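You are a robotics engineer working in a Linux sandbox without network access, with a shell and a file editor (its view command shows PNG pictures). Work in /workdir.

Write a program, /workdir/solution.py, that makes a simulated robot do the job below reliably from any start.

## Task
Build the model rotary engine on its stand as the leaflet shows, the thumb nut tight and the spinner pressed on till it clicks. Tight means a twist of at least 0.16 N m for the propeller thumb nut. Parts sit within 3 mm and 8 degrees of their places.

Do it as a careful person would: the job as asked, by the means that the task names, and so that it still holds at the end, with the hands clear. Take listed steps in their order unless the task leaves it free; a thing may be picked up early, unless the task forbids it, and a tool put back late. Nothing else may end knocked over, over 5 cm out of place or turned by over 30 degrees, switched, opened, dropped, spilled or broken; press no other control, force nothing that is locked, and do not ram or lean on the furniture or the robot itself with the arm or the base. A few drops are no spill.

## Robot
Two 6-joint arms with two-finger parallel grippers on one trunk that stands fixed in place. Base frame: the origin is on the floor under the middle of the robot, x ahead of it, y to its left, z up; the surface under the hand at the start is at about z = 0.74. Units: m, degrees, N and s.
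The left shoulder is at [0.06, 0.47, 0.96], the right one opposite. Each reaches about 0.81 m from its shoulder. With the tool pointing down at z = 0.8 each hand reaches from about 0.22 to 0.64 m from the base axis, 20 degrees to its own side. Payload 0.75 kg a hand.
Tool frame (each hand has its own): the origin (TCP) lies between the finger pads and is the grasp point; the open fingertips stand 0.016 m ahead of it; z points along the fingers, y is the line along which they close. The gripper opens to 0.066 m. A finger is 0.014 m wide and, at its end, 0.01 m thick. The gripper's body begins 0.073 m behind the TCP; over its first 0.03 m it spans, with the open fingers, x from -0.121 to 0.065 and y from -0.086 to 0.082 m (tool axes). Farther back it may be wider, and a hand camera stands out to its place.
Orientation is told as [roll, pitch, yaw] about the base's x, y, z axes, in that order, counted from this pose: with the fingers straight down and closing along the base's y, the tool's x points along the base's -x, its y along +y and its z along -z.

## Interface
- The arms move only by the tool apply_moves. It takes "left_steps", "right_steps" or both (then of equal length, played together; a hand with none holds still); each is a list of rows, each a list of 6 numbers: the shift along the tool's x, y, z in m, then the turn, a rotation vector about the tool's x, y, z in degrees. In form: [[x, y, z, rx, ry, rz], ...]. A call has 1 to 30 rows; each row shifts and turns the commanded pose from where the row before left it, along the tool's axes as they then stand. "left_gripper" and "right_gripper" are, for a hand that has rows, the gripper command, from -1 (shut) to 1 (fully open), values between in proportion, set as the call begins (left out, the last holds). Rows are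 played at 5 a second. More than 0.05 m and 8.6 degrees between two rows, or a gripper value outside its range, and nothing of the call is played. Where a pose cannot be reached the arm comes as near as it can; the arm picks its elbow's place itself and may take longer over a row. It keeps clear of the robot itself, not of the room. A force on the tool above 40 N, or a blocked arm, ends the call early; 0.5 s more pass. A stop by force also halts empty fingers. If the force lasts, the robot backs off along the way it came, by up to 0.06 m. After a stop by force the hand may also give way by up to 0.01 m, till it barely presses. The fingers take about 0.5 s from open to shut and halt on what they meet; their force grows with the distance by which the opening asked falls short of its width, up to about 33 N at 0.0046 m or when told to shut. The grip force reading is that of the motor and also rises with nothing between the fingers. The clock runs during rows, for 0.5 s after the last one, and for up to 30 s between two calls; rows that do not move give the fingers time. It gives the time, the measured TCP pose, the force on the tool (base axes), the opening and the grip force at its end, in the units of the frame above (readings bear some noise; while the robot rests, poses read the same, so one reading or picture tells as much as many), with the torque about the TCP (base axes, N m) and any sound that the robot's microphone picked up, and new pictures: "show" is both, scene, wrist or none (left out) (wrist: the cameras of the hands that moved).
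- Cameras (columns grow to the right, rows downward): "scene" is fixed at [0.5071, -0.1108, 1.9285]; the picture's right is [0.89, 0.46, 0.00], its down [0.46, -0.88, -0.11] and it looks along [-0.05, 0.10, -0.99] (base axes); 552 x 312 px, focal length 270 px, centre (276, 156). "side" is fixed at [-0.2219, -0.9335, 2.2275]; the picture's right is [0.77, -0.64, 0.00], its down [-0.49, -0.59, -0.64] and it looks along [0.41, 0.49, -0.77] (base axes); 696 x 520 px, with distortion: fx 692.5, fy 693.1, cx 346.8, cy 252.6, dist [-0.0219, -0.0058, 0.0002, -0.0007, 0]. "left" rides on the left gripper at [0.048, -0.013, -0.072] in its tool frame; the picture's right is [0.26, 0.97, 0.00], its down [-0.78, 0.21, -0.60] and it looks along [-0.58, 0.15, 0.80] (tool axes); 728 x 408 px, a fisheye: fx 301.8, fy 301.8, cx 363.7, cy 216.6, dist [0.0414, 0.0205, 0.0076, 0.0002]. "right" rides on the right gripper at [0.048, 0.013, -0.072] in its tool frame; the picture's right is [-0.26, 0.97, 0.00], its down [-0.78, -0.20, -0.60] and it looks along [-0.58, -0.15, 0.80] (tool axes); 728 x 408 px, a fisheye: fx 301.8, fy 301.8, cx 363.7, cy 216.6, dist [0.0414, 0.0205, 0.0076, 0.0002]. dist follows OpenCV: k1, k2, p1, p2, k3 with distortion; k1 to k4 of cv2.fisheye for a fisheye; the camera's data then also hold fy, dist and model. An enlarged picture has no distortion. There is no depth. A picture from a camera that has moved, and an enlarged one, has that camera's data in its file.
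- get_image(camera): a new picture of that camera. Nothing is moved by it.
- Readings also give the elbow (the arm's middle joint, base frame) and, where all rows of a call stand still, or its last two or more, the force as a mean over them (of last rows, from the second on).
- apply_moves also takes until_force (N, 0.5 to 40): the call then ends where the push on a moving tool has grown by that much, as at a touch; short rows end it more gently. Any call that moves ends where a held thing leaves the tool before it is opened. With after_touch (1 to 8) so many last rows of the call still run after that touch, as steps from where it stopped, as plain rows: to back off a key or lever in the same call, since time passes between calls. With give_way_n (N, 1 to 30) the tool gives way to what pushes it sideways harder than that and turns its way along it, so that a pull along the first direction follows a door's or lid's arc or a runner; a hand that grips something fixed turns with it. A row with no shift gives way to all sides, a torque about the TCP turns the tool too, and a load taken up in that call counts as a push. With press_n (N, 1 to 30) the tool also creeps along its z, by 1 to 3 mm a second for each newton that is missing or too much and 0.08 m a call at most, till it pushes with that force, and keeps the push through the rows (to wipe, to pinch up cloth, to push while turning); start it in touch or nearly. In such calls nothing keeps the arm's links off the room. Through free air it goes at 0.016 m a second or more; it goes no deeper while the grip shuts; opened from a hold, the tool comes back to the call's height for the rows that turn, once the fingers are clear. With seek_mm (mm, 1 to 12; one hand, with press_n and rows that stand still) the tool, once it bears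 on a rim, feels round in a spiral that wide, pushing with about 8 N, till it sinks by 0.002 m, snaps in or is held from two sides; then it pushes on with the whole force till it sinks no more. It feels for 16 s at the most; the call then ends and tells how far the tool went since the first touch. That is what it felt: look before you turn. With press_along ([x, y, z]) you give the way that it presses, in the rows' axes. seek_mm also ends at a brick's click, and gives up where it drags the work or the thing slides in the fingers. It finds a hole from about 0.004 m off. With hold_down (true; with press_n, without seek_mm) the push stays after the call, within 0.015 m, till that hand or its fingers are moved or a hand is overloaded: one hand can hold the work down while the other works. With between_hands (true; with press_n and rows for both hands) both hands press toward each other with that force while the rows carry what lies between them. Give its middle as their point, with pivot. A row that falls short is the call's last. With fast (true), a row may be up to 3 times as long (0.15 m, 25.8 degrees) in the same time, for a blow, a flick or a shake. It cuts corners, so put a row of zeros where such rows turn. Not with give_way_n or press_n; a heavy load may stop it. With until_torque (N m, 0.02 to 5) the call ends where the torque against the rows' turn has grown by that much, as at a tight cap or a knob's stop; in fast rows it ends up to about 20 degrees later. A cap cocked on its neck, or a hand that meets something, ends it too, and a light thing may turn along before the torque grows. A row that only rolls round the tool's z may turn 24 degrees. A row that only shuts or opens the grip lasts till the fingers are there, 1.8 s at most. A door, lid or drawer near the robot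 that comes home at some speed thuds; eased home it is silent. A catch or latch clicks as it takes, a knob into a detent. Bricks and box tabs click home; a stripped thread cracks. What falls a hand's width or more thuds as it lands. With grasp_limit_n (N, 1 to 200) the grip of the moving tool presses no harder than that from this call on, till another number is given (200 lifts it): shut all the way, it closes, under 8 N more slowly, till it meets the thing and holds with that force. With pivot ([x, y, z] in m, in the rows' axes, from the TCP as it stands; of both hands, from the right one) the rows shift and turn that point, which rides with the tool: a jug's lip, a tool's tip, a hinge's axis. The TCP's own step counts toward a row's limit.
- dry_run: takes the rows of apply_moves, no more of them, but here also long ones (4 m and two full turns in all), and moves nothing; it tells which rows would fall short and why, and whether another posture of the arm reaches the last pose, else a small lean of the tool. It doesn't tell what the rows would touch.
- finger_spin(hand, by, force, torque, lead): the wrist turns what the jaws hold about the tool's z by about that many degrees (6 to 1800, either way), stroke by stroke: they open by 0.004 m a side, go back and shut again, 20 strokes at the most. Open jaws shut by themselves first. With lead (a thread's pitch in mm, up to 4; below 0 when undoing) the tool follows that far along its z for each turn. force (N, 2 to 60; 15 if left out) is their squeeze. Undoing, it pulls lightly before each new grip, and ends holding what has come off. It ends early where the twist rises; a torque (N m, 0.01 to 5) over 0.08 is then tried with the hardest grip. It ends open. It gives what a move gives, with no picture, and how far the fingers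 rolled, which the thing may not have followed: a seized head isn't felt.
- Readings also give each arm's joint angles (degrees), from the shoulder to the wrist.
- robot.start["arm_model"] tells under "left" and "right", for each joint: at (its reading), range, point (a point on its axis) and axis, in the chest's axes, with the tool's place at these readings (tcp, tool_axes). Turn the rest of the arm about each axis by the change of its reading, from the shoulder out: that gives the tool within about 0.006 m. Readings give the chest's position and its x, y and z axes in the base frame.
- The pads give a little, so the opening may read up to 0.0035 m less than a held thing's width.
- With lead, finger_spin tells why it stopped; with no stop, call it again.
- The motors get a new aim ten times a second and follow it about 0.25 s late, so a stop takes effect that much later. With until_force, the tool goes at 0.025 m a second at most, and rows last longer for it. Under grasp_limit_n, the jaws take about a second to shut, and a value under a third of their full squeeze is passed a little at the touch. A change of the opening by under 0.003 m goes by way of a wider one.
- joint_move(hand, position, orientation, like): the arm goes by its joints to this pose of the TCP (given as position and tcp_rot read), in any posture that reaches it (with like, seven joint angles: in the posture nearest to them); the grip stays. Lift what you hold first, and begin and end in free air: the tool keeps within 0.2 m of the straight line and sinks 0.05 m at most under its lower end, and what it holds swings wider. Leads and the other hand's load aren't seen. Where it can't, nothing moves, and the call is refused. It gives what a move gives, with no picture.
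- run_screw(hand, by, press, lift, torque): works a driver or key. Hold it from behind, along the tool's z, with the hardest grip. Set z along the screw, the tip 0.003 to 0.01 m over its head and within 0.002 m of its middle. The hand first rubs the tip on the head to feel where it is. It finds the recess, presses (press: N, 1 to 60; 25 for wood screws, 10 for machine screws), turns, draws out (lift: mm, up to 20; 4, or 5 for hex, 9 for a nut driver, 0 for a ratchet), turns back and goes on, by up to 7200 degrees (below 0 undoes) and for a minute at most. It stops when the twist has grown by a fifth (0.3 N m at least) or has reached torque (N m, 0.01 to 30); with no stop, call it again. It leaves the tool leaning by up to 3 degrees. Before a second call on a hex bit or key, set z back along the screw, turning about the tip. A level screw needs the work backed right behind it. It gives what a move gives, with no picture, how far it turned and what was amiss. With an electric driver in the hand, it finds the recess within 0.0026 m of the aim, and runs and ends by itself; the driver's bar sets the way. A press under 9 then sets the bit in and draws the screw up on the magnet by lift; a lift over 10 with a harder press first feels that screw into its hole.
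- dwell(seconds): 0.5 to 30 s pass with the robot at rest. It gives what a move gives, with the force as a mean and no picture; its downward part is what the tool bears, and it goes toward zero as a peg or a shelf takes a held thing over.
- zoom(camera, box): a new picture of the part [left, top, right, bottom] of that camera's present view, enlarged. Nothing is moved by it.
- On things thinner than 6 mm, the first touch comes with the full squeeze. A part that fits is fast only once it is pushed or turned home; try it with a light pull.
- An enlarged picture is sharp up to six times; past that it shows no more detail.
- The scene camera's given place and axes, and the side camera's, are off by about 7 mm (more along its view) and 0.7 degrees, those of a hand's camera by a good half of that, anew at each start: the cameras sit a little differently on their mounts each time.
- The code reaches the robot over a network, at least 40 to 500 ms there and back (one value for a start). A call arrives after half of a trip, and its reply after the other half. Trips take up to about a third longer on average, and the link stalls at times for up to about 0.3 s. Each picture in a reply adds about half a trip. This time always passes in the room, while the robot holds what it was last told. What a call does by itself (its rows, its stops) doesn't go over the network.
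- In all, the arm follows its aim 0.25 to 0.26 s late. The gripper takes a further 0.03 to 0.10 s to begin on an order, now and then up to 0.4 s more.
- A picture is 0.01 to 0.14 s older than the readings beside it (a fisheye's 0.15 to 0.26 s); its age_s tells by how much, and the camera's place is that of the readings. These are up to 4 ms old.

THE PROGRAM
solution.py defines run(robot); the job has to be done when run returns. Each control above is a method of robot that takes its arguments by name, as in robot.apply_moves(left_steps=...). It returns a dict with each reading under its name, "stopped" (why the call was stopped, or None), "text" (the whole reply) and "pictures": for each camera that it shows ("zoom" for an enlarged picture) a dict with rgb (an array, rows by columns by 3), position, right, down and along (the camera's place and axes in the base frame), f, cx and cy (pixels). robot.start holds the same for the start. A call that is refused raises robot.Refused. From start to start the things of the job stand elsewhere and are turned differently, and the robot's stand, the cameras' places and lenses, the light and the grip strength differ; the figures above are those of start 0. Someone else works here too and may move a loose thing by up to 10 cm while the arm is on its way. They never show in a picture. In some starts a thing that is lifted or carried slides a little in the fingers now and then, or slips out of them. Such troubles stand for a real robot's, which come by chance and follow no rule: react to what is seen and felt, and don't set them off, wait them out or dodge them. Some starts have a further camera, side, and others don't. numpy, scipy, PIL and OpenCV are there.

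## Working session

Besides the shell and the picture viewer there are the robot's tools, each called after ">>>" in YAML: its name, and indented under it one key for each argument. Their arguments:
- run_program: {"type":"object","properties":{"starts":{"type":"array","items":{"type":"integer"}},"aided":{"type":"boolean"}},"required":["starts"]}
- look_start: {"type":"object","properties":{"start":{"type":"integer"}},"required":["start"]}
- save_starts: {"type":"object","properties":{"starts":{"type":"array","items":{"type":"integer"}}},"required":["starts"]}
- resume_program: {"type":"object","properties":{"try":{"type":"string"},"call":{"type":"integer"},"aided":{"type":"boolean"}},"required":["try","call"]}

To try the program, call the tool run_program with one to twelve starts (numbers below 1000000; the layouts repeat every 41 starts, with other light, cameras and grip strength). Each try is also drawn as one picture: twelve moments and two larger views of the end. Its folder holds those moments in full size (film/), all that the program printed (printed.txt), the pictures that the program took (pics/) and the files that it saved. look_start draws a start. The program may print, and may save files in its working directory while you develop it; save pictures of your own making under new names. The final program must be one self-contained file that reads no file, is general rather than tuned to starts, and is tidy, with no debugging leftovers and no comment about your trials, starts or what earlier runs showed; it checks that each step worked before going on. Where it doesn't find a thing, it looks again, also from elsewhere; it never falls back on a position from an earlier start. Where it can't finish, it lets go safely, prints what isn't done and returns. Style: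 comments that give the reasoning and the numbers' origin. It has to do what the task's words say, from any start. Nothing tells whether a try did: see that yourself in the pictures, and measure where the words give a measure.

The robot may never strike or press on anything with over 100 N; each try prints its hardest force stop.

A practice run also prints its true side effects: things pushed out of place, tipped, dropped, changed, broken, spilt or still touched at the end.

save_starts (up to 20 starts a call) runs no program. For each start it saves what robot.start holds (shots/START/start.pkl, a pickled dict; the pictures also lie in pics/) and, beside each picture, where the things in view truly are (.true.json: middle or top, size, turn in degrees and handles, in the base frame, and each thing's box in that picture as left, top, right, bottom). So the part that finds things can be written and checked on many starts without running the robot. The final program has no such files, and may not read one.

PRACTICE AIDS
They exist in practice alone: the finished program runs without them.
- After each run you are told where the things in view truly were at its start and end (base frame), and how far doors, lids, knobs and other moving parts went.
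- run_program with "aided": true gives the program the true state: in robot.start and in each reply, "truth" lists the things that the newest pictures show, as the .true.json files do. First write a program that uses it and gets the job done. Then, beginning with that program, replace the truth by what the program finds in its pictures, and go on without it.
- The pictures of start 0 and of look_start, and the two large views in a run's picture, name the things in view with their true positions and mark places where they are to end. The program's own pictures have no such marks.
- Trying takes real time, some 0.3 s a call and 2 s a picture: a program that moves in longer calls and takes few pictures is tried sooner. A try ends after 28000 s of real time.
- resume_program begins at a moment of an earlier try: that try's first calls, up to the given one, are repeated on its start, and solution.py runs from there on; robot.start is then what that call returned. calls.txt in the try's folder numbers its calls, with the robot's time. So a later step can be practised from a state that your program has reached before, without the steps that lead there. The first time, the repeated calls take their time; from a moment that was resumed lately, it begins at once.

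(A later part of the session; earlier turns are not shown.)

```bash
cd /workdir && wc -l src/*.py dev*.py && cat src/a_geom.py src/b_grid.py
```

```text
   109 src/a_geom.py
   130 src/b_grid.py
   414 src/c_arm.py
   237 src/d_shape.py
   203 src/e_parts.py
    31 src/f_survey.py
   311 src/g_find.py
   100 src/h_bench.py
   262 src/i_plan.py
   273 src/j_hands.py
    96 src/k_build.py
    46 dev.py
    54 dev2.py
    43 dev3.py
  2309 total
import collections
import functools
import itertools

import cv2
import numpy as np
from scipy.spatial import ConvexHull, cKDTree
from scipy.spatial.transform import Rotation

MM = 0.001
DEG = np.pi / 180
X, Y, Z = np.eye(3)
HOOKS = {}  #dev
def log(*a, **k): HOOKS.get('log', print)(*a, **k)  #dev
def show(*a, **k): HOOKS.get('show', lambda *a, **k: 0)(*a, **k)  #dev
U = np.r_[[MM] * 3, [DEG] * 3]  #dev


# ---------------------------------------------------------------- poses and cameras

def pose(position=(0, 0, 0), axes=None):
    """A 4 x 4 matrix from a position and a 3 x 3 matrix whose columns are the axes."""
    T = np.eye(4)
    T[:3, 3] = position
    if axes is not None:
        T[:3, :3] = axes
    return T


def turn(vector):
    """The 3 x 3 matrix of a rotation vector."""
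    return cv2.Rodrigues(np.asarray(vector, float).reshape(3))[0]


def turn_of(R):
    """The rotation vector of a pose or a 3 x 3 matrix."""
    return Rotation.from_matrix(R[:3, :3]).as_rotvec()


def spun(vector):
    """The pose that only turns."""
    return pose(axes=turn(vector))


def inv(T):
    return pose(-T[:3, :3].T @ T[:3, 3], T[:3, :3].T)


def apply(T, points):
    return np.asarray(points) @ T[:3, :3].T + T[:3, 3]


def shifted(T, by):
    """The pose moved along the outer frame's axes."""
    return pose(T[:3, 3] + by, T[:3, :3])


def gap(A, B):
    """What takes pose A to pose B: the shift and the rotation vector, in the outer frame."""
    return np.r_[B[:3, 3] - A[:3, 3], turn_of(B[:3, :3] @ A[:3, :3].T)]


def nudged(T, by):
    """The pose moved by a gap."""
    return pose(T[:3, 3] + by[:3], turn(by[3:]) @ T[:3, :3])


def norm(v):
    return np.linalg.norm(v, axis=-1)


def unit(v):
    v = np.asarray(v, float)
    return v / np.maximum(norm(v), 1e-12)[..., None]


def wrap(angle, period=2 * np.pi):
    return (angle + period / 2) % period - period / 2


def heading(T):
    """The direction of a pose's x axis, seen from above."""
    return np.arctan2(T[1, 0], T[0, 0])


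def radial(angle):
    return np.stack([np.cos(angle), np.sin(angle), np.zeros_like(angle)], -1)


def camera_pose(picture):
    """The pose that a picture's data give; its axes are the picture's right, down and along."""
    u, _, vt = np.linalg.svd(np.column_stack([picture[k] for k in ('right', 'down', 'along')]))
    return pose(picture['position'], u @ vt)


def to_pixels(picture, points):
    """Where points in a camera's frame lie in its whole picture, with the lens's distortion."""
    p = np.asarray(points, float).reshape(-1, 3)
    r = np.maximum(np.hypot(p[:, 0], p[:, 1]), 1e-9)
    if picture.get('model') == 'fisheye':
        t = np.arctan2(r, p[:, 2])
        k = picture['dist']
        scale = t * (1 + k[0] * t ** 2 + k[1] * t ** 4 + k[2] * t ** 6 + k[3] * t ** 8) / r
    else:
        scale = 1 / np.maximum(p[:, 2], 1e-3)
        if picture.get('model') == 'radial':
            s = np.minimum(r * scale, 1.5) ** 2
            scale = scale * (1 + picture['dist'][0] * s + picture['dist'][1] * s ** 2)
    return p[:, :2] * scale[:, None] * picture['f'] + [picture['cx'], picture['cy']]
from a_geom import *

# ---------------------------------------------------------------- enlarged pictures, and the mat's grid

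GRID = 20 * MM          # pitch of the lines printed on the cutting mat


class View:
    """An enlarged picture: a pinhole camera without distortion."""

    def __init__(self, picture):
        self.rgb = picture['rgb']
        self.f, self.centre = picture['f'], np.array([picture['cx'], picture['cy']]) - 0.5
        self.size = np.array(self.rgb.shape[1::-1])
        self.read = camera_pose(picture)
        self._lines, self._slopes = None, {}

    def project(self, points):
        return points[..., :2] / np.maximum(points[..., 2:], 1e-3) * self.f + self.centre

    def rays(self, pixels):
        pixels = np.asarray(pixels, float)
        return np.concatenate([(pixels - self.centre) / self.f, np.ones_like(pixels[..., :1])], -1)

    def inside(self, pixels, margin=0):
        return np.all((pixels >= margin) & (pixels <= self.size - 1 - margin), -1)

    def slopes(self, level):
        """Each colour's slope along columns and rows, and the brightness, in the picture halved so many times."""
        if level not in self._slopes:
            small = cv2.resize(self.rgb.astype(np.float32), None, fx=0.5 ** level, fy=0.5 ** level,
                               interpolation=cv2.INTER_AREA)
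            small = cv2.GaussianBlur(small, (0, 0), 0.7 if level else 1.0)
            self._slopes[level] = [cv2.Sobel(small, -1, i, 1 - i, scale=1 / 8) for i in (1, 0)] + [small.mean(2) + 40]
        return self._slopes[level]

    def grid_lines(self, distance):
        """Points on the mat's pale lines, each as its ray and the normal of the plane through the line."""
        if self._lines is None:
            # Work at a scale where a line (under 1 mm wide) is about two pixels wide.
            shrink = min(1.0, 2400 * distance / self.f)
            small = cv2.resize(self.rgb, None, fx=shrink, fy=shrink, interpolation=cv2.INTER_AREA)
            light = np.log(cv2.GaussianBlur(small.astype(np.float32).mean(2), (0, 0), 1.3) + 8)
            gx, gy = (cv2.Sobel(light, -1, i, 1 - i, scale=1 / 8) for i in (1, 0))
            xx, xy, yy = (cv2.Sobel(light, -1, i, 2 - i, scale=1 / 4) for i in (2, 1, 0))
            bend = (xx + yy) / 2 - np.hypot((xx - yy) / 2, xy)
            across = np.arctan2(2 * xy, xx - yy) / 2 + np.pi / 2
            nx, ny = np.cos(across), np.sin(across)
            offset = -(gx * nx + gy * ny) / np.minimum(bend, -1e-6)
            mat = cv2.erode(is_mat(cv2.blur(small, (3, 3))).astype(np.uint8), np.ones((7, 7), np.uint8)) > 0
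            ridge = mat & (bend < -0.004) & (np.abs(offset) < 0.55) & (np.abs(xx + yy - bend) < -0.3 * bend)
            _, label, stats, _ = cv2.connectedComponentsWithStats(ridge.astype(np.uint8))
            v, u = np.nonzero(ridge & (stats[label, cv2.CC_STAT_AREA] >= 7))
            keep = slice(None, None, max(1, len(u) // 2500))
            v, u = v[keep], u[keep]
            normal = np.c_[nx[v, u], ny[v, u]]
            rays = self.rays((np.c_[u, v] + offset[v, u, None] * normal + 0.5) / shrink - 0.5)
            along = np.c_[-normal[:, 1], normal[:, 0], np.zeros(len(u))]
            self._lines = rays, unit(np.cross(rays, along)), self.f * shrink
        return self._lines


def is_mat(rgb):
    """The mat is green under any of the colour casts; no part and nothing else on the bench is."""
    r, g, b = np.moveaxis(rgb.astype(np.float32), -1, 0)
    return (g > 1.04 * r + 2) & (g > 1.04 * b + 2)


def grid_terms(view, C, width):
    """Normal equations (H, g) that pull camera pose C, in the mat's frame, onto the grid, and the share that fits.

    The lines are straight and parallel, but printed up to half a millimetre off their pitch, so each
    line gets an offset of its own. width is the miss, in pixels, beyond which a point counts for little.
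    """
    rays, planes, f = view.grid_lines(C[2, 3])
    d, n = rays @ C[:3, :3].T, planes @ C[:3, :3].T
    good = (np.abs(n[:, :2]).min(1) < 0.2) & (d[:, 2] < -0.35 * norm(d))
    d, n = d[good], n[good]
    axis = (np.abs(n[:, 0]) < np.abs(n[:, 1])).astype(int)      # the coordinate that a line holds fixed
    i = np.arange(len(d))
    depth = -C[2, 3] / d[:, 2]
    arm = d * depth[:, None]
    place = (arm + C[:3, 3])[i, axis]
    slope = np.eye(3)[axis] - Z * (d[i, axis] / d[:, 2])[:, None]
    scale = f / depth / norm(slope)
    J = np.c_[slope, np.cross(arm, slope)] * scale[:, None]
    miss = wrap(place, GRID)
    names, line = np.unique(2 * np.round(place / GRID) + axis, return_inverse=True)
    offset = np.clip([np.median(miss[line == k]) for k in range(len(names))], -0.7 * MM, 0.7 * MM)
    left = (miss - offset[line]) * scale
    w = 1 / (1 + (left / width) ** 2) ** 2
    own = np.eye(len(names))[line] * scale[:, None]
    link, firm = (J.T * w) @ own, w @ own ** 2 + 1 / (0.3 * MM) ** 2
    H = (J.T * w) @ J - (link / firm) @ link.T
    g = (J.T * w) @ (miss * scale) - (link / firm) @ (own.T @ (w * miss * scale))
    hit = np.abs(left) < 0.7
    return H, g, hit.mean() * (min(np.sum(hit & (axis == a)) for a in (0, 1)) >= 40)


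def fit_grid(view, C, spread=0.25):
    """The camera's pose over the mat, from a guess C that may be several degrees off.

    The lines' directions give the orientation, their spacing the height and their phase the place,
    up to whole squares: the place nearest to the guess is taken. Returns None without a clear grid.
    """
    rays, planes, _ = view.grid_lines(C[2, 3])
    if len(rays) < 150:
        return None
    R = C[:3, :3]
    for width in (0.2, 0.15, 0.1, 0.07, 0.05, 0.04, 0.04):
        n = planes @ R.T
        along = np.eye(3)[(np.abs(n[:, 0]) > np.abs(n[:, 1])).astype(int)]
        miss, J = np.sum(n * along, 1), np.cross(n, along)
        w = 1 / (1 + (miss / width) ** 2) ** 2
        R = turn(-np.linalg.solve((J.T * w) @ J + 0.1 * np.eye(3), (J.T * w) @ miss)) @ R
    d = rays @ R.T
    good = (np.abs(miss) < 0.08) & (d[:, 2] < -0.5 * norm(d))
    flat = [(d[:, a] / -d[:, 2])[good & (along[:, a] == 0)] for a in (0, 1)]
    if min(map(len, flat)) < 40:
        return None
    heights = C[2, 3] * np.exp(np.arange(-spread, spread, 0.004))
    waves = np.array([np.exp(2j * np.pi / GRID * np.outer(heights, u)).sum(1) for u in flat])
    best = np.argmax(np.abs(waves).sum(0))
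    place = C[:2, 3] + wrap(-np.angle(waves[:, best]) / (2 * np.pi) * GRID - C[:2, 3], GRID)
    C = pose([*place, heights[best]], R)
    for width in (6, 4, 3, 2, 1.5, 1, 0.7, 0.5, 0.5):
        H, g, share = grid_terms(view, C, width)
        C = nudged(C, -np.linalg.solve(H + 1e-3 * np.eye(6), g))
    view.grid_quality = share, np.sqrt(np.diag(np.linalg.inv(H + 1e-3 * np.eye(6))))
    return C if share > 0.6 else None
```

```bash
cd /workdir && cat src/c_arm.py
```

```text
from b_grid import *

# ---------------------------------------------------------------- the arms

HAND_DOWN = np.diag([-1.0, 1.0, -1.0])      # the tool's axes at roll, pitch and yaw 0
JOINTS = [0, 1, 3, 4, 5, 6]                 # the third of the seven readings belongs to no joint
FULL_OPENING = 66 * MM
KINK = np.arctan2(0.06, 0.3)                # the elbow lies this much ahead of the upper arm's own line


class Trouble(Exception):
    """A step did not go as it should."""


class Arm:
    """One arm, with the errors of its readings learnt from what its camera sees.

    Poses are in the mat's frame: z = 0 on the mat, x and y along its grid, the origin near the robot's.
    Joint angles q are always those of the readings.
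    """

    # What is learnt, with its spread as the task's words give it: six joint offsets, the place and
    # lean of the arm's foot, the camera's seat on the hand, and the sag of shoulder, elbow and wrist.
    SPREAD = np.r_[[2.5 * DEG] * 6, [15 * MM] * 2, 6 * MM, [1 * DEG] * 3, [4 * MM] * 3, [0.5 * DEG] * 3, [0.3 * DEG] * 3]
    # Each joint's stiffness in N m per radian, from the force readings against the joint's lag.
    STIFFNESS = np.array([100, 90, 200, 40, 100, 10.0])

    def __init__(self, robot, side, mat):
        self.robot, self.side, self.mat = robot, side, mat
        start = robot.start
        model, chest = start['arm_model'][side], pose(start['chest position'], np.transpose(start['chest axes']))
        self.at = np.radians(model['at'])[JOINTS]
        # Within its range, elbow and wrist are kept from going straight, where they follow badly.
        self.low = np.maximum(np.radians(model['range'])[JOINTS, 0], np.radians([-180, -180, 28, -115, 7, -180]))
        self.high = np.minimum(np.radians(model['range'])[JOINTS, 1], np.radians([180, 180, 165, 115, 112, 180]))
        self.points = apply(chest, np.array(model['point'])[JOINTS])
        self.axes = unit(np.array(model['axis'])[JOINTS]) @ chest[:3, :3].T
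        self.home = self.read_pose(start)
        self.lens = start['pictures'][side]
        self.seat = inv(self.home) @ camera_pose(self.lens)
        self.shoulder = apply(inv(mat), self.points[1])
        self.errors = np.zeros(len(self.SPREAD))
        self.sightings, self.calibrated = [], False
        self.q = self.at.copy()
        self.aim = self.at.copy()
        self.slack = np.zeros(6)            # how far the middle of each joint's play lies off the expected
        self.command = self.home.copy()
        self.opening, self.squeeze = start[side + '_opening'], 0.0
        self.stopped, self.said = None, ''

    # ---- kinematics

    def read_pose(self, reply):
        axes = Rotation.from_euler('xyz', reply[self.side + '_tcp_rot'], degrees=True).as_matrix()
        return pose(reply[self.side + '_position'], axes @ HAND_DOWN)

    def chain(self, q):
        """The tool's pose by the robot's own model, and each joint's axis and a point on it."""
        R, t = np.eye(3), np.zeros(3)
        axes, points = np.empty((6, 3)), np.empty((6, 3))
        for j in range(6):
            axes[j], points[j] = R @ self.axes[j], R @ self.points[j] + t
            R = R @ turn(self.axes[j] * (q[j] - self.at[j]))
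            t = points[j] - R @ self.points[j]
        return pose(t, R) @ self.home, axes, points

    def foot(self, errors):
        return inv(self.mat) @ pose(self.points[1] + errors[6:9], turn(errors[9:12])) @ pose(-self.points[1])

    def true_chain(self, q, errors=None):
        """The same, in the mat's frame and with the errors learnt."""
        e = self.errors if errors is None else errors
        lean = np.array([q[1] + KINK, q[1] + q[2], q[1] + q[2] + q[4]])      # of upper arm, forearm and hand
        load = np.cumsum((np.sin(lean) * [1.0, 0.7, 0.2])[::-1])[::-1]
        T, axes, points = self.chain(q + e[:6] + np.array([0, e[18] * load[0], e[19] * load[1], 0, e[20] * load[2], 0]))
        foot = self.foot(e)
        return foot @ T, axes @ foot[:3, :3].T, apply(foot, points)

    def camera_seat(self, errors=None):
        e = self.errors if errors is None else errors
        return nudged(self.seat, e[12:18])

    def camera(self, q=None):
        return self.true_chain(self.q if q is None else q)[0] @ self.camera_seat()

    def tool(self, q=None):
        return self.true_chain(self.q if q is None else q)[0]

    @staticmethod
    def jacobian(T, axes, points):
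        return np.c_[np.cross(axes, T[:3, 3] - points), axes].T

    def _solve(self, chain, T, q):
        for _ in range(25):
            here, axes, points = chain(q)
            miss = gap(here, T)
            if np.abs(miss).max() < 2e-6:
                return q
            J = self.jacobian(here, axes, points)
            step = np.linalg.solve(J.T @ J + 1e-7 * np.eye(6), J.T @ miss)
            q = q + step * min(1, 0.4 / np.abs(step).max())
        return None

    def rough(self, poses):
        """Joint angles for many tool poses at once, elbow up and wrist unflipped, from the arm's triangle.

        A pose beyond reach gives a straight elbow, which the limits rule out.
        """
        poses = inv(self.foot(self.errors)) @ poses
        upper, fore, hand = self.points[2] - self.points[1], self.points[4] - self.points[2], self.home[:3, 3] - self.points[4]
        y, z = poses[..., :3, 1], poses[..., :3, 2]
        to_wrist = poses[..., :3, 3] - norm(hand) * z - self.points[1]
        reach, a, b = norm(to_wrist), norm(upper), norm(fore)
        elbow = np.arccos(np.clip((reach ** 2 - a ** 2 - b ** 2) / (2 * a * b), -1, 1))
        lean = np.arccos(to_wrist[..., 2] / reach) - np.arctan2(b * np.sin(elbow), a + b * np.cos(elbow))
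        azimuth = np.arctan2(to_wrist[..., 1], to_wrist[..., 0])
        forearm = radial(azimuth) * np.sin(lean + elbow)[..., None] + Z * np.cos(lean + elbow)[..., None]
        level, hinge = radial(azimuth + np.pi / 2), unit(np.cross(forearm, z))

        def angle(u, v, axis):
            return np.arctan2(np.sum(np.cross(u, v) * axis, -1), np.sum(u * v, -1))

        return np.stack([azimuth * self.axes[0, 2], lean - KINK, elbow + KINK,
                         angle(level, hinge, forearm) * np.sign(self.axes[3] @ fore), angle(forearm, z, hinge),
                         angle(hinge, y, z) * np.sign(self.axes[5] @ hand)], -1) - self.errors[:6]

    def solve(self, T, spare=3 * DEG):
        """The joint angles for a tool pose; None where there are none."""
        q = self.rough(T)
        q = self._solve(self.true_chain, T, q) if self.within_limits(q, spare - 4 * DEG) else None
        return q if q is not None and self.within_limits(q, spare) else None

    def within_limits(self, q, spare=3 * DEG):
        return np.all((q > self.low + spare) & (q < self.high - spare), -1)

    def toward(self, T, q):
        """Joint angles near q for a pose on the way: its place counts, its orientation may give."""
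        first, W = q, np.diag([1, 1, 1, 0.01, 0.01, 0.01])
        for _ in range(5):
            here, axes, points = self.true_chain(q)
            J = self.jacobian(here, axes, points)
            step = np.linalg.solve(J.T @ W @ J + 1e-4 * np.eye(6), J.T @ W @ gap(here, T) + 1e-4 * (first - q))
            q = np.clip(q + step * min(1, 0.4 / max(np.abs(step).max(), 1e-9)), self.low, self.high)
        return q

    def strain(self, poses):
        """How awkward each pose is: 0 for an easy one, infinite out of reach."""
        q = self.rough(poses)
        _, _, elbow, roll, pitch, spin = np.moveaxis(q, -1, 0) / DEG
        over = np.maximum([(55 - elbow) / 15, (elbow - 135) / 15, (28 - pitch) / 12, (pitch - 95) / 10, (abs(spin) - 140) / 25], 0)
        return np.where(self.within_limits(q, 5 * DEG), (over ** 2).sum(0) + 0.5 * (roll / 90) ** 2, np.inf)

    # ---- learning the errors

    def sight(self, view):
        """Notes where the mat's grid shows the camera to be, up to whole squares. Says whether it did."""
        C = fit_grid(view, view.pose, 0.03 if self.calibrated else 0.2)
        if C is None or self.calibrated and norm(gap(view.pose, C)[:3]) > 6 * MM:
            return False
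        H = grid_terms(view, C, 0.5)[0] / 0.3 ** 2 + np.diag(np.r_[[1.0] * 3, [0.01] * 3])
        floor = np.diag(np.r_[[0.2 * MM] * 3, [0.04 * DEG] * 3] ** 2)       # what the model leaves unexplained
        self.sightings = self.sightings[:8] + self.sightings[8:][-24:] + [(view.q, C, np.linalg.inv(H) + floor)]
        if self.calibrated:
            self.refit()
            view.pose = self.camera(view.q)
        return True

    def calibrate(self, phase=None):
        """Settles on which square each sighting lies, and returns where the grid lies against the robot's axes.

        The lines' directions and spacing alone fix the errors to a few millimetres, which tells the squares.
        """
        self.refit(False)
        misses = np.array([gap(self.camera(q), C)[:2] for q, C, _ in self.sightings])
        own = np.angle(np.exp(2j * np.pi * misses / GRID).sum(0)) / (2 * np.pi) * GRID
        own = own if phase is None else phase + wrap(own - phase, GRID)
        self.sightings = [(q, shifted(C, np.r_[own + wrap(miss - own, GRID) - miss, 0]), covariance)
                          for (q, C, covariance), miss in zip(self.sightings, misses)]
        self.refit()
        self.refit()
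        self.calibrated = True
        return own

    def shift_frame(self, by):
        """Takes all sightings to lie some whole squares farther along the grid."""
        self.sightings = [(q, shifted(C, by), covariance) for q, C, covariance in self.sightings]
        self.errors[6:9] += by
        self.refit()

    def refit(self, squares_known=True):
        for _ in range(2 if squares_known else 4):
            H, g = np.diag(self.SPREAD ** -2), self.errors / self.SPREAD ** 2
            for q, C, covariance in self.sightings:
                miss, J = self._sighting_terms(q, C)
                W = np.linalg.inv(covariance + (0 if squares_known else np.diag([1.0, 1.0, 0, 0, 0, 0])))
                if self.calibrated:
                    W = W / (1 + miss @ W @ miss / 50)
                H, g = H + J.T @ W @ J, g + J.T @ W @ miss
            self.errors = self.errors - np.linalg.solve(H, g)

    def _sighting_terms(self, q, C):
        T, axes, points = self.true_chain(q)
        here = T @ self.camera_seat()
        joints = self.jacobian(here, axes, points)
        lean = np.array([q[1] + KINK, q[1] + q[2], q[1] + q[2] + q[4]])
        load = np.cumsum((np.sin(lean) * [1.0, 0.7, 0.2])[::-1])[::-1]
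        foot = self.jacobian(here, np.eye(3), points[1])
        J = np.c_[joints, np.eye(6)[:, :3], foot, np.kron(np.eye(2), T[:3, :3]), joints[:, [1, 2, 4]] * load]
        return gap(C, here), J

    # ---- moving

    def _heard(self, reply):
        """Joint angles and pose are each rounded; together they tell the angles more finely."""
        rough = q = np.radians(reply[self.side + '_joint angles'])[JOINTS]
        read, W = self.read_pose(reply), np.diag(np.r_[[0.06 * MM] * 3, [0.04 * DEG] * 3] ** -2)
        for _ in range(2):
            T, axes, points = self.chain(q)
            J, firm = self.jacobian(T, axes, points), (0.04 * DEG) ** -2
            q = q + np.linalg.solve(J.T @ W @ J + firm * np.eye(6), J.T @ W @ gap(T, read) + firm * (rough - q))
        self.q = q
        self.opening, self.squeeze = reply[self.side + '_opening'], reply[self.side + '_gripper_force']
        self.stopped, self.said = reply['stopped'], reply['text']
        if self.stopped:        # a stop leaves the commanded pose at the measured one
            self.aim, self.command = q.copy(), read

    def jump(self, q):
        """Goes by the joints to these angles. As the pose is told outright, the commanded pose is then known."""
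        T = self.chain(q)[0]
        angles = Rotation.from_matrix(T[:3, :3] @ HAND_DOWN).as_euler('xyz', degrees=True)
        self.aim, self.command = q.copy(), T
        self._heard(self.robot.joint_move(hand=self.side, position=T[:3, 3].tolist(), orientation=angles.tolist(),
                                          like=np.insert(q / DEG, 2, 0).tolist()))

    def play_of(self, q):
        """The middle and the half width of the band of aim less angle in which friction holds each joint still.

        The arm's weight bears on the shoulder's band in proportion to the reach.
        """
        reach = 0.3 * (np.sin(q[1] + KINK) + np.sin(q[1] + q[2])) + 0.1 * np.sin(q[1] + q[2] + q[4])
        middle = np.array([0, -0.45 - 1.85 * reach, -0.3, 0, 0, 0]) * DEG
        return middle + self.slack, np.array([0.15, 0.75 + 0.75 * reach, 0.33, 0.1, 0.2, 0.15]) * DEG

    def send(self, poses, opening=None, still=0, **options):
        """Sends the commanded pose through a list of poses. Rows are rounded as the robot rounds them."""
        rows = []
        for T in poses:
            step = inv(self.command) @ T
            shift, roll = np.round(step[:3, 3], 4), np.round(turn_of(step) / DEG, 2)
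            rows.append([*shift.tolist(), *roll.tolist()])
            self.command = self.command @ pose(shift, turn(roll * DEG))
        rows += [[0.0] * 6] * max(still, not rows)
        if opening is not None:
            options[self.side + '_gripper'] = float(np.clip(2 * opening / FULL_OPENING - 1, -1, 1))
        for first in range(0, len(rows), 30):
            self._heard(self.robot.apply_moves(**{self.side + '_steps': rows[first:first + 30]}, **options))
            if self.stopped:
                break

    def play(self, aims, **options):
        """Sends the arm through a list of joint aims, in rows within the allowed size."""
        poses = [self.command]
        for aim in aims:
            count = 1
            while True:
                more = [self.chain(self.aim + (aim - self.aim) * (i + 1) / count)[0] for i in range(count)]
                steps = np.array([gap(a, b) for a, b in zip(poses[-1:] + more, more)])
                size = max(norm(steps[:, :3]).max() / 0.049, norm(steps[:, 3:]).max() / (8.5 * DEG))
                if size <= 1:
                    break
                count = int(np.ceil(count * size))
            poses += more
            self.aim = aim.copy()
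        self.send(poses[1:], **options)

    def _note_play(self, way):
        """A joint that has just turned one way rests at that edge of its band; any other lies inside it."""
        middle, half = self.play_of(self.q)
        lag = self.aim - self.q - middle
        self.slack = np.clip(self.slack + np.where(way != 0, lag - way * half, lag - np.clip(lag, -half, half)),
                             -0.8 * DEG, 0.8 * DEG)

    def straining(self, force):
        """How far the joints' aims must lead for the tool to push with a force."""
        return self.jacobian(*self.true_chain(self.q))[:3].T @ force / self.STIFFNESS

    def give(self, force):
        """How far a free tool moves when told to push with a force."""
        return self.jacobian(*self.true_chain(self.q))[:3] @ self.straining(force)

    def follow(self, path, learn=False, push=np.zeros(3), **options):
        """Moves through joint angles, each joint led by its play in the direction that it turns."""
        aims, last, start = [], self.q, self.q
        lead = self.aim - self.q
        for q in path:
            middle, half = self.play_of(q)
            way = np.clip((q - last) / (0.06 * DEG), -1, 1)
            lead = middle + way * half + (1 - np.abs(way)) * np.clip(lead - middle, -half, half)
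            aims.append(q + lead + self.straining(push))
            last = q
        self.play(aims, **options)
        if learn and not self.stopped:
            self._note_play(np.where((np.abs(way) == 1) & ((self.q - start) * way > 0.1 * DEG), way, 0))

    def creep(self, by, weights=(1, 1, 0.3), learn=True, **options):
        """Shifts the tool a little without a turn of the commanded pose, which would land about 1 mm astray.

        The shift to command is the one whose effect, through the joints' play, comes nearest.
        """
        to_aims = np.linalg.inv(self.jacobian(*self.chain(self.aim)))[:, :3]
        J, (middle, half), start = self.jacobian(*self.true_chain(self.q))[:3], self.play_of(self.q), self.q
        lattice = np.stack(np.meshgrid(*[np.arange(-7, 8)] * 3), -1).reshape(-1, 3)
        best = np.array(by, float)
        for pitch in (1.2 * MM, 0.3 * MM, 0.1 * MM):
            shifts = best + lattice * pitch
            lag = self.aim + shifts @ to_aims.T - start - middle
            effect = (lag - np.clip(lag, -half, half)) @ J.T
            best = shifts[np.argmin(norm((effect - by) * weights) ** 2 + 0.001 * norm(shifts - by) ** 2)]
        self.aim = self._solve(self.chain, shifted(self.command, best), self.aim)
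        self.send([shifted(self.command, best)], **options)
        if learn and not self.stopped:
            self._note_play(np.where(np.abs(self.q - start) > 0.08 * DEG, np.sign(self.q - start), 0))

    def settle(self, T, within=1 * MM, height=1.5 * MM, lean=1 * DEG, tries=8):
        """Brings the tool to a pose nearby, by its readings. Says whether it got there."""
        for _ in range(tries):
            miss = gap(self.tool(), T)
            if norm(miss[:2]) < within and abs(miss[2]) < height and norm(miss[3:]) < lean:
                return True
            if norm(miss[3:]) > lean or miss[2] > height or norm(miss[:3]) > 6 * MM:
                q = self.solve(T, 0)
                if q is None:
                    return False
                self.follow([q], learn=True, still=1)
            else:
                self.creep(np.r_[miss[:2], min(miss[2], 0)], still=1)
            if self.stopped:
                return False
        return False

    def sink(self, T, step=8 * MM, within=0.7 * MM):
        """Lowers the tool onto a pose in short steps, steering by the readings. Returns the height left over.

        Each step asks only for itself, so that what holds the tool up is pressed with a few newtons at most.
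        """
        stalls = 0
        while stalls < 2:
            miss = gap(self.tool(), T)[:3]
            if miss[2] > -within:
                break
            down, height = min(max(-0.8 * miss[2], 1 * MM), step), self.tool()[2, 3]
            self.creep(np.r_[miss[:2], -down - 2 * MM * stalls], learn=not stalls)
            stalls = stalls + 1 if height - self.tool()[2, 3] < 0.25 * down or self.stopped else 0
            log('   sink', gap(T, self.tool()) / U, self.stopped or '', level=2)  #dev
        return self.tool()[2, 3] - T[2, 3]

    def line(self, T, step=0.04, start=None):
        """Joint angles along the straight way to a tool pose; None if that pose is out of reach."""
        start = self.q if start is None else start
        goal, here = self.solve(T, 0), self.tool(start)
        if goal is None:
            return None
        count = int(max(1, np.ceil(norm(T[:3, 3] - here[:3, 3]) / step), np.ceil(np.abs(goal - start).max() / (8 * DEG))))
        path = []
        for i in range(1, count):
            q = start + (goal - start) * i / count
            path.append(self.toward(pose(here[:3, 3] + (T[:3, 3] - here[:3, 3]) * i / count, self.tool(q)[:3, :3]), q))
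        return path + [goal]

    # ---- looking

    def rest(self):
        """Waits till the arm has all but stopped, and reads where."""
        for _ in range(6):
            before = self.tool()
            self.send([])
            if norm(gap(before, self.tool())[:3]) < 0.5 * MM:
                return

    def zoom(self, box):
        """An enlarged picture, taken at rest, since a picture is older than the readings."""
        self.rest()
        view = View(self.robot.zoom(camera=self.side, box=[int(round(b)) for b in box])['pictures']['zoom'])
        view.q, view.side, view.opening = self.q.copy(), self.side, self.opening
        self.place(view)
        return view

    def zoom_on(self, points, margin=6):
        """An enlarged picture of some points in the mat's frame."""
        pixels = to_pixels(self.lens, apply(inv(self.camera()), points))
        size = np.array(self.lens['rgb'].shape[1::-1])
        low = np.clip(pixels.min(0) - margin, 0, size - 40)
        return self.zoom([*low, *np.clip(pixels.max(0) + margin, low + 40, size)])

    def place(self, view):
        """Works out anew where a picture of this arm's was taken, with all that has been learnt since."""
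        view.pose, view.tool = self.camera(view.q), self.tool(view.q)

    def looking(self, target, distance, swing=0.0, lean=0.0, aside=0.0):
        """The most upright tool pose in reach that shows a point in the open space just ahead of the fingers.

        The line of sight leans away from the shoulder by lean at least, and sideways by aside; swing turns
        the hand about it.
        """
        eye = self.seat[:3, 3]
        ray = unit([0, 0, 0.085] - eye)
        upright = turn(unit(np.cross(HAND_DOWN @ ray, -Z)) * np.arccos(ray[2])) @ HAND_DOWN
        outward = turn(Z * np.arctan2(*(target - self.shoulder)[1::-1]))
        for angle in np.arange(lean, 65 * DEG, 5 * DEG):
            R = outward @ turn(-Y * angle) @ turn(X * aside) @ turn(Z * swing) @ upright
            T = pose(target - R @ (eye + ray * distance), R)
            if self.strain(T) < 2.5:
                return T
        return None
```

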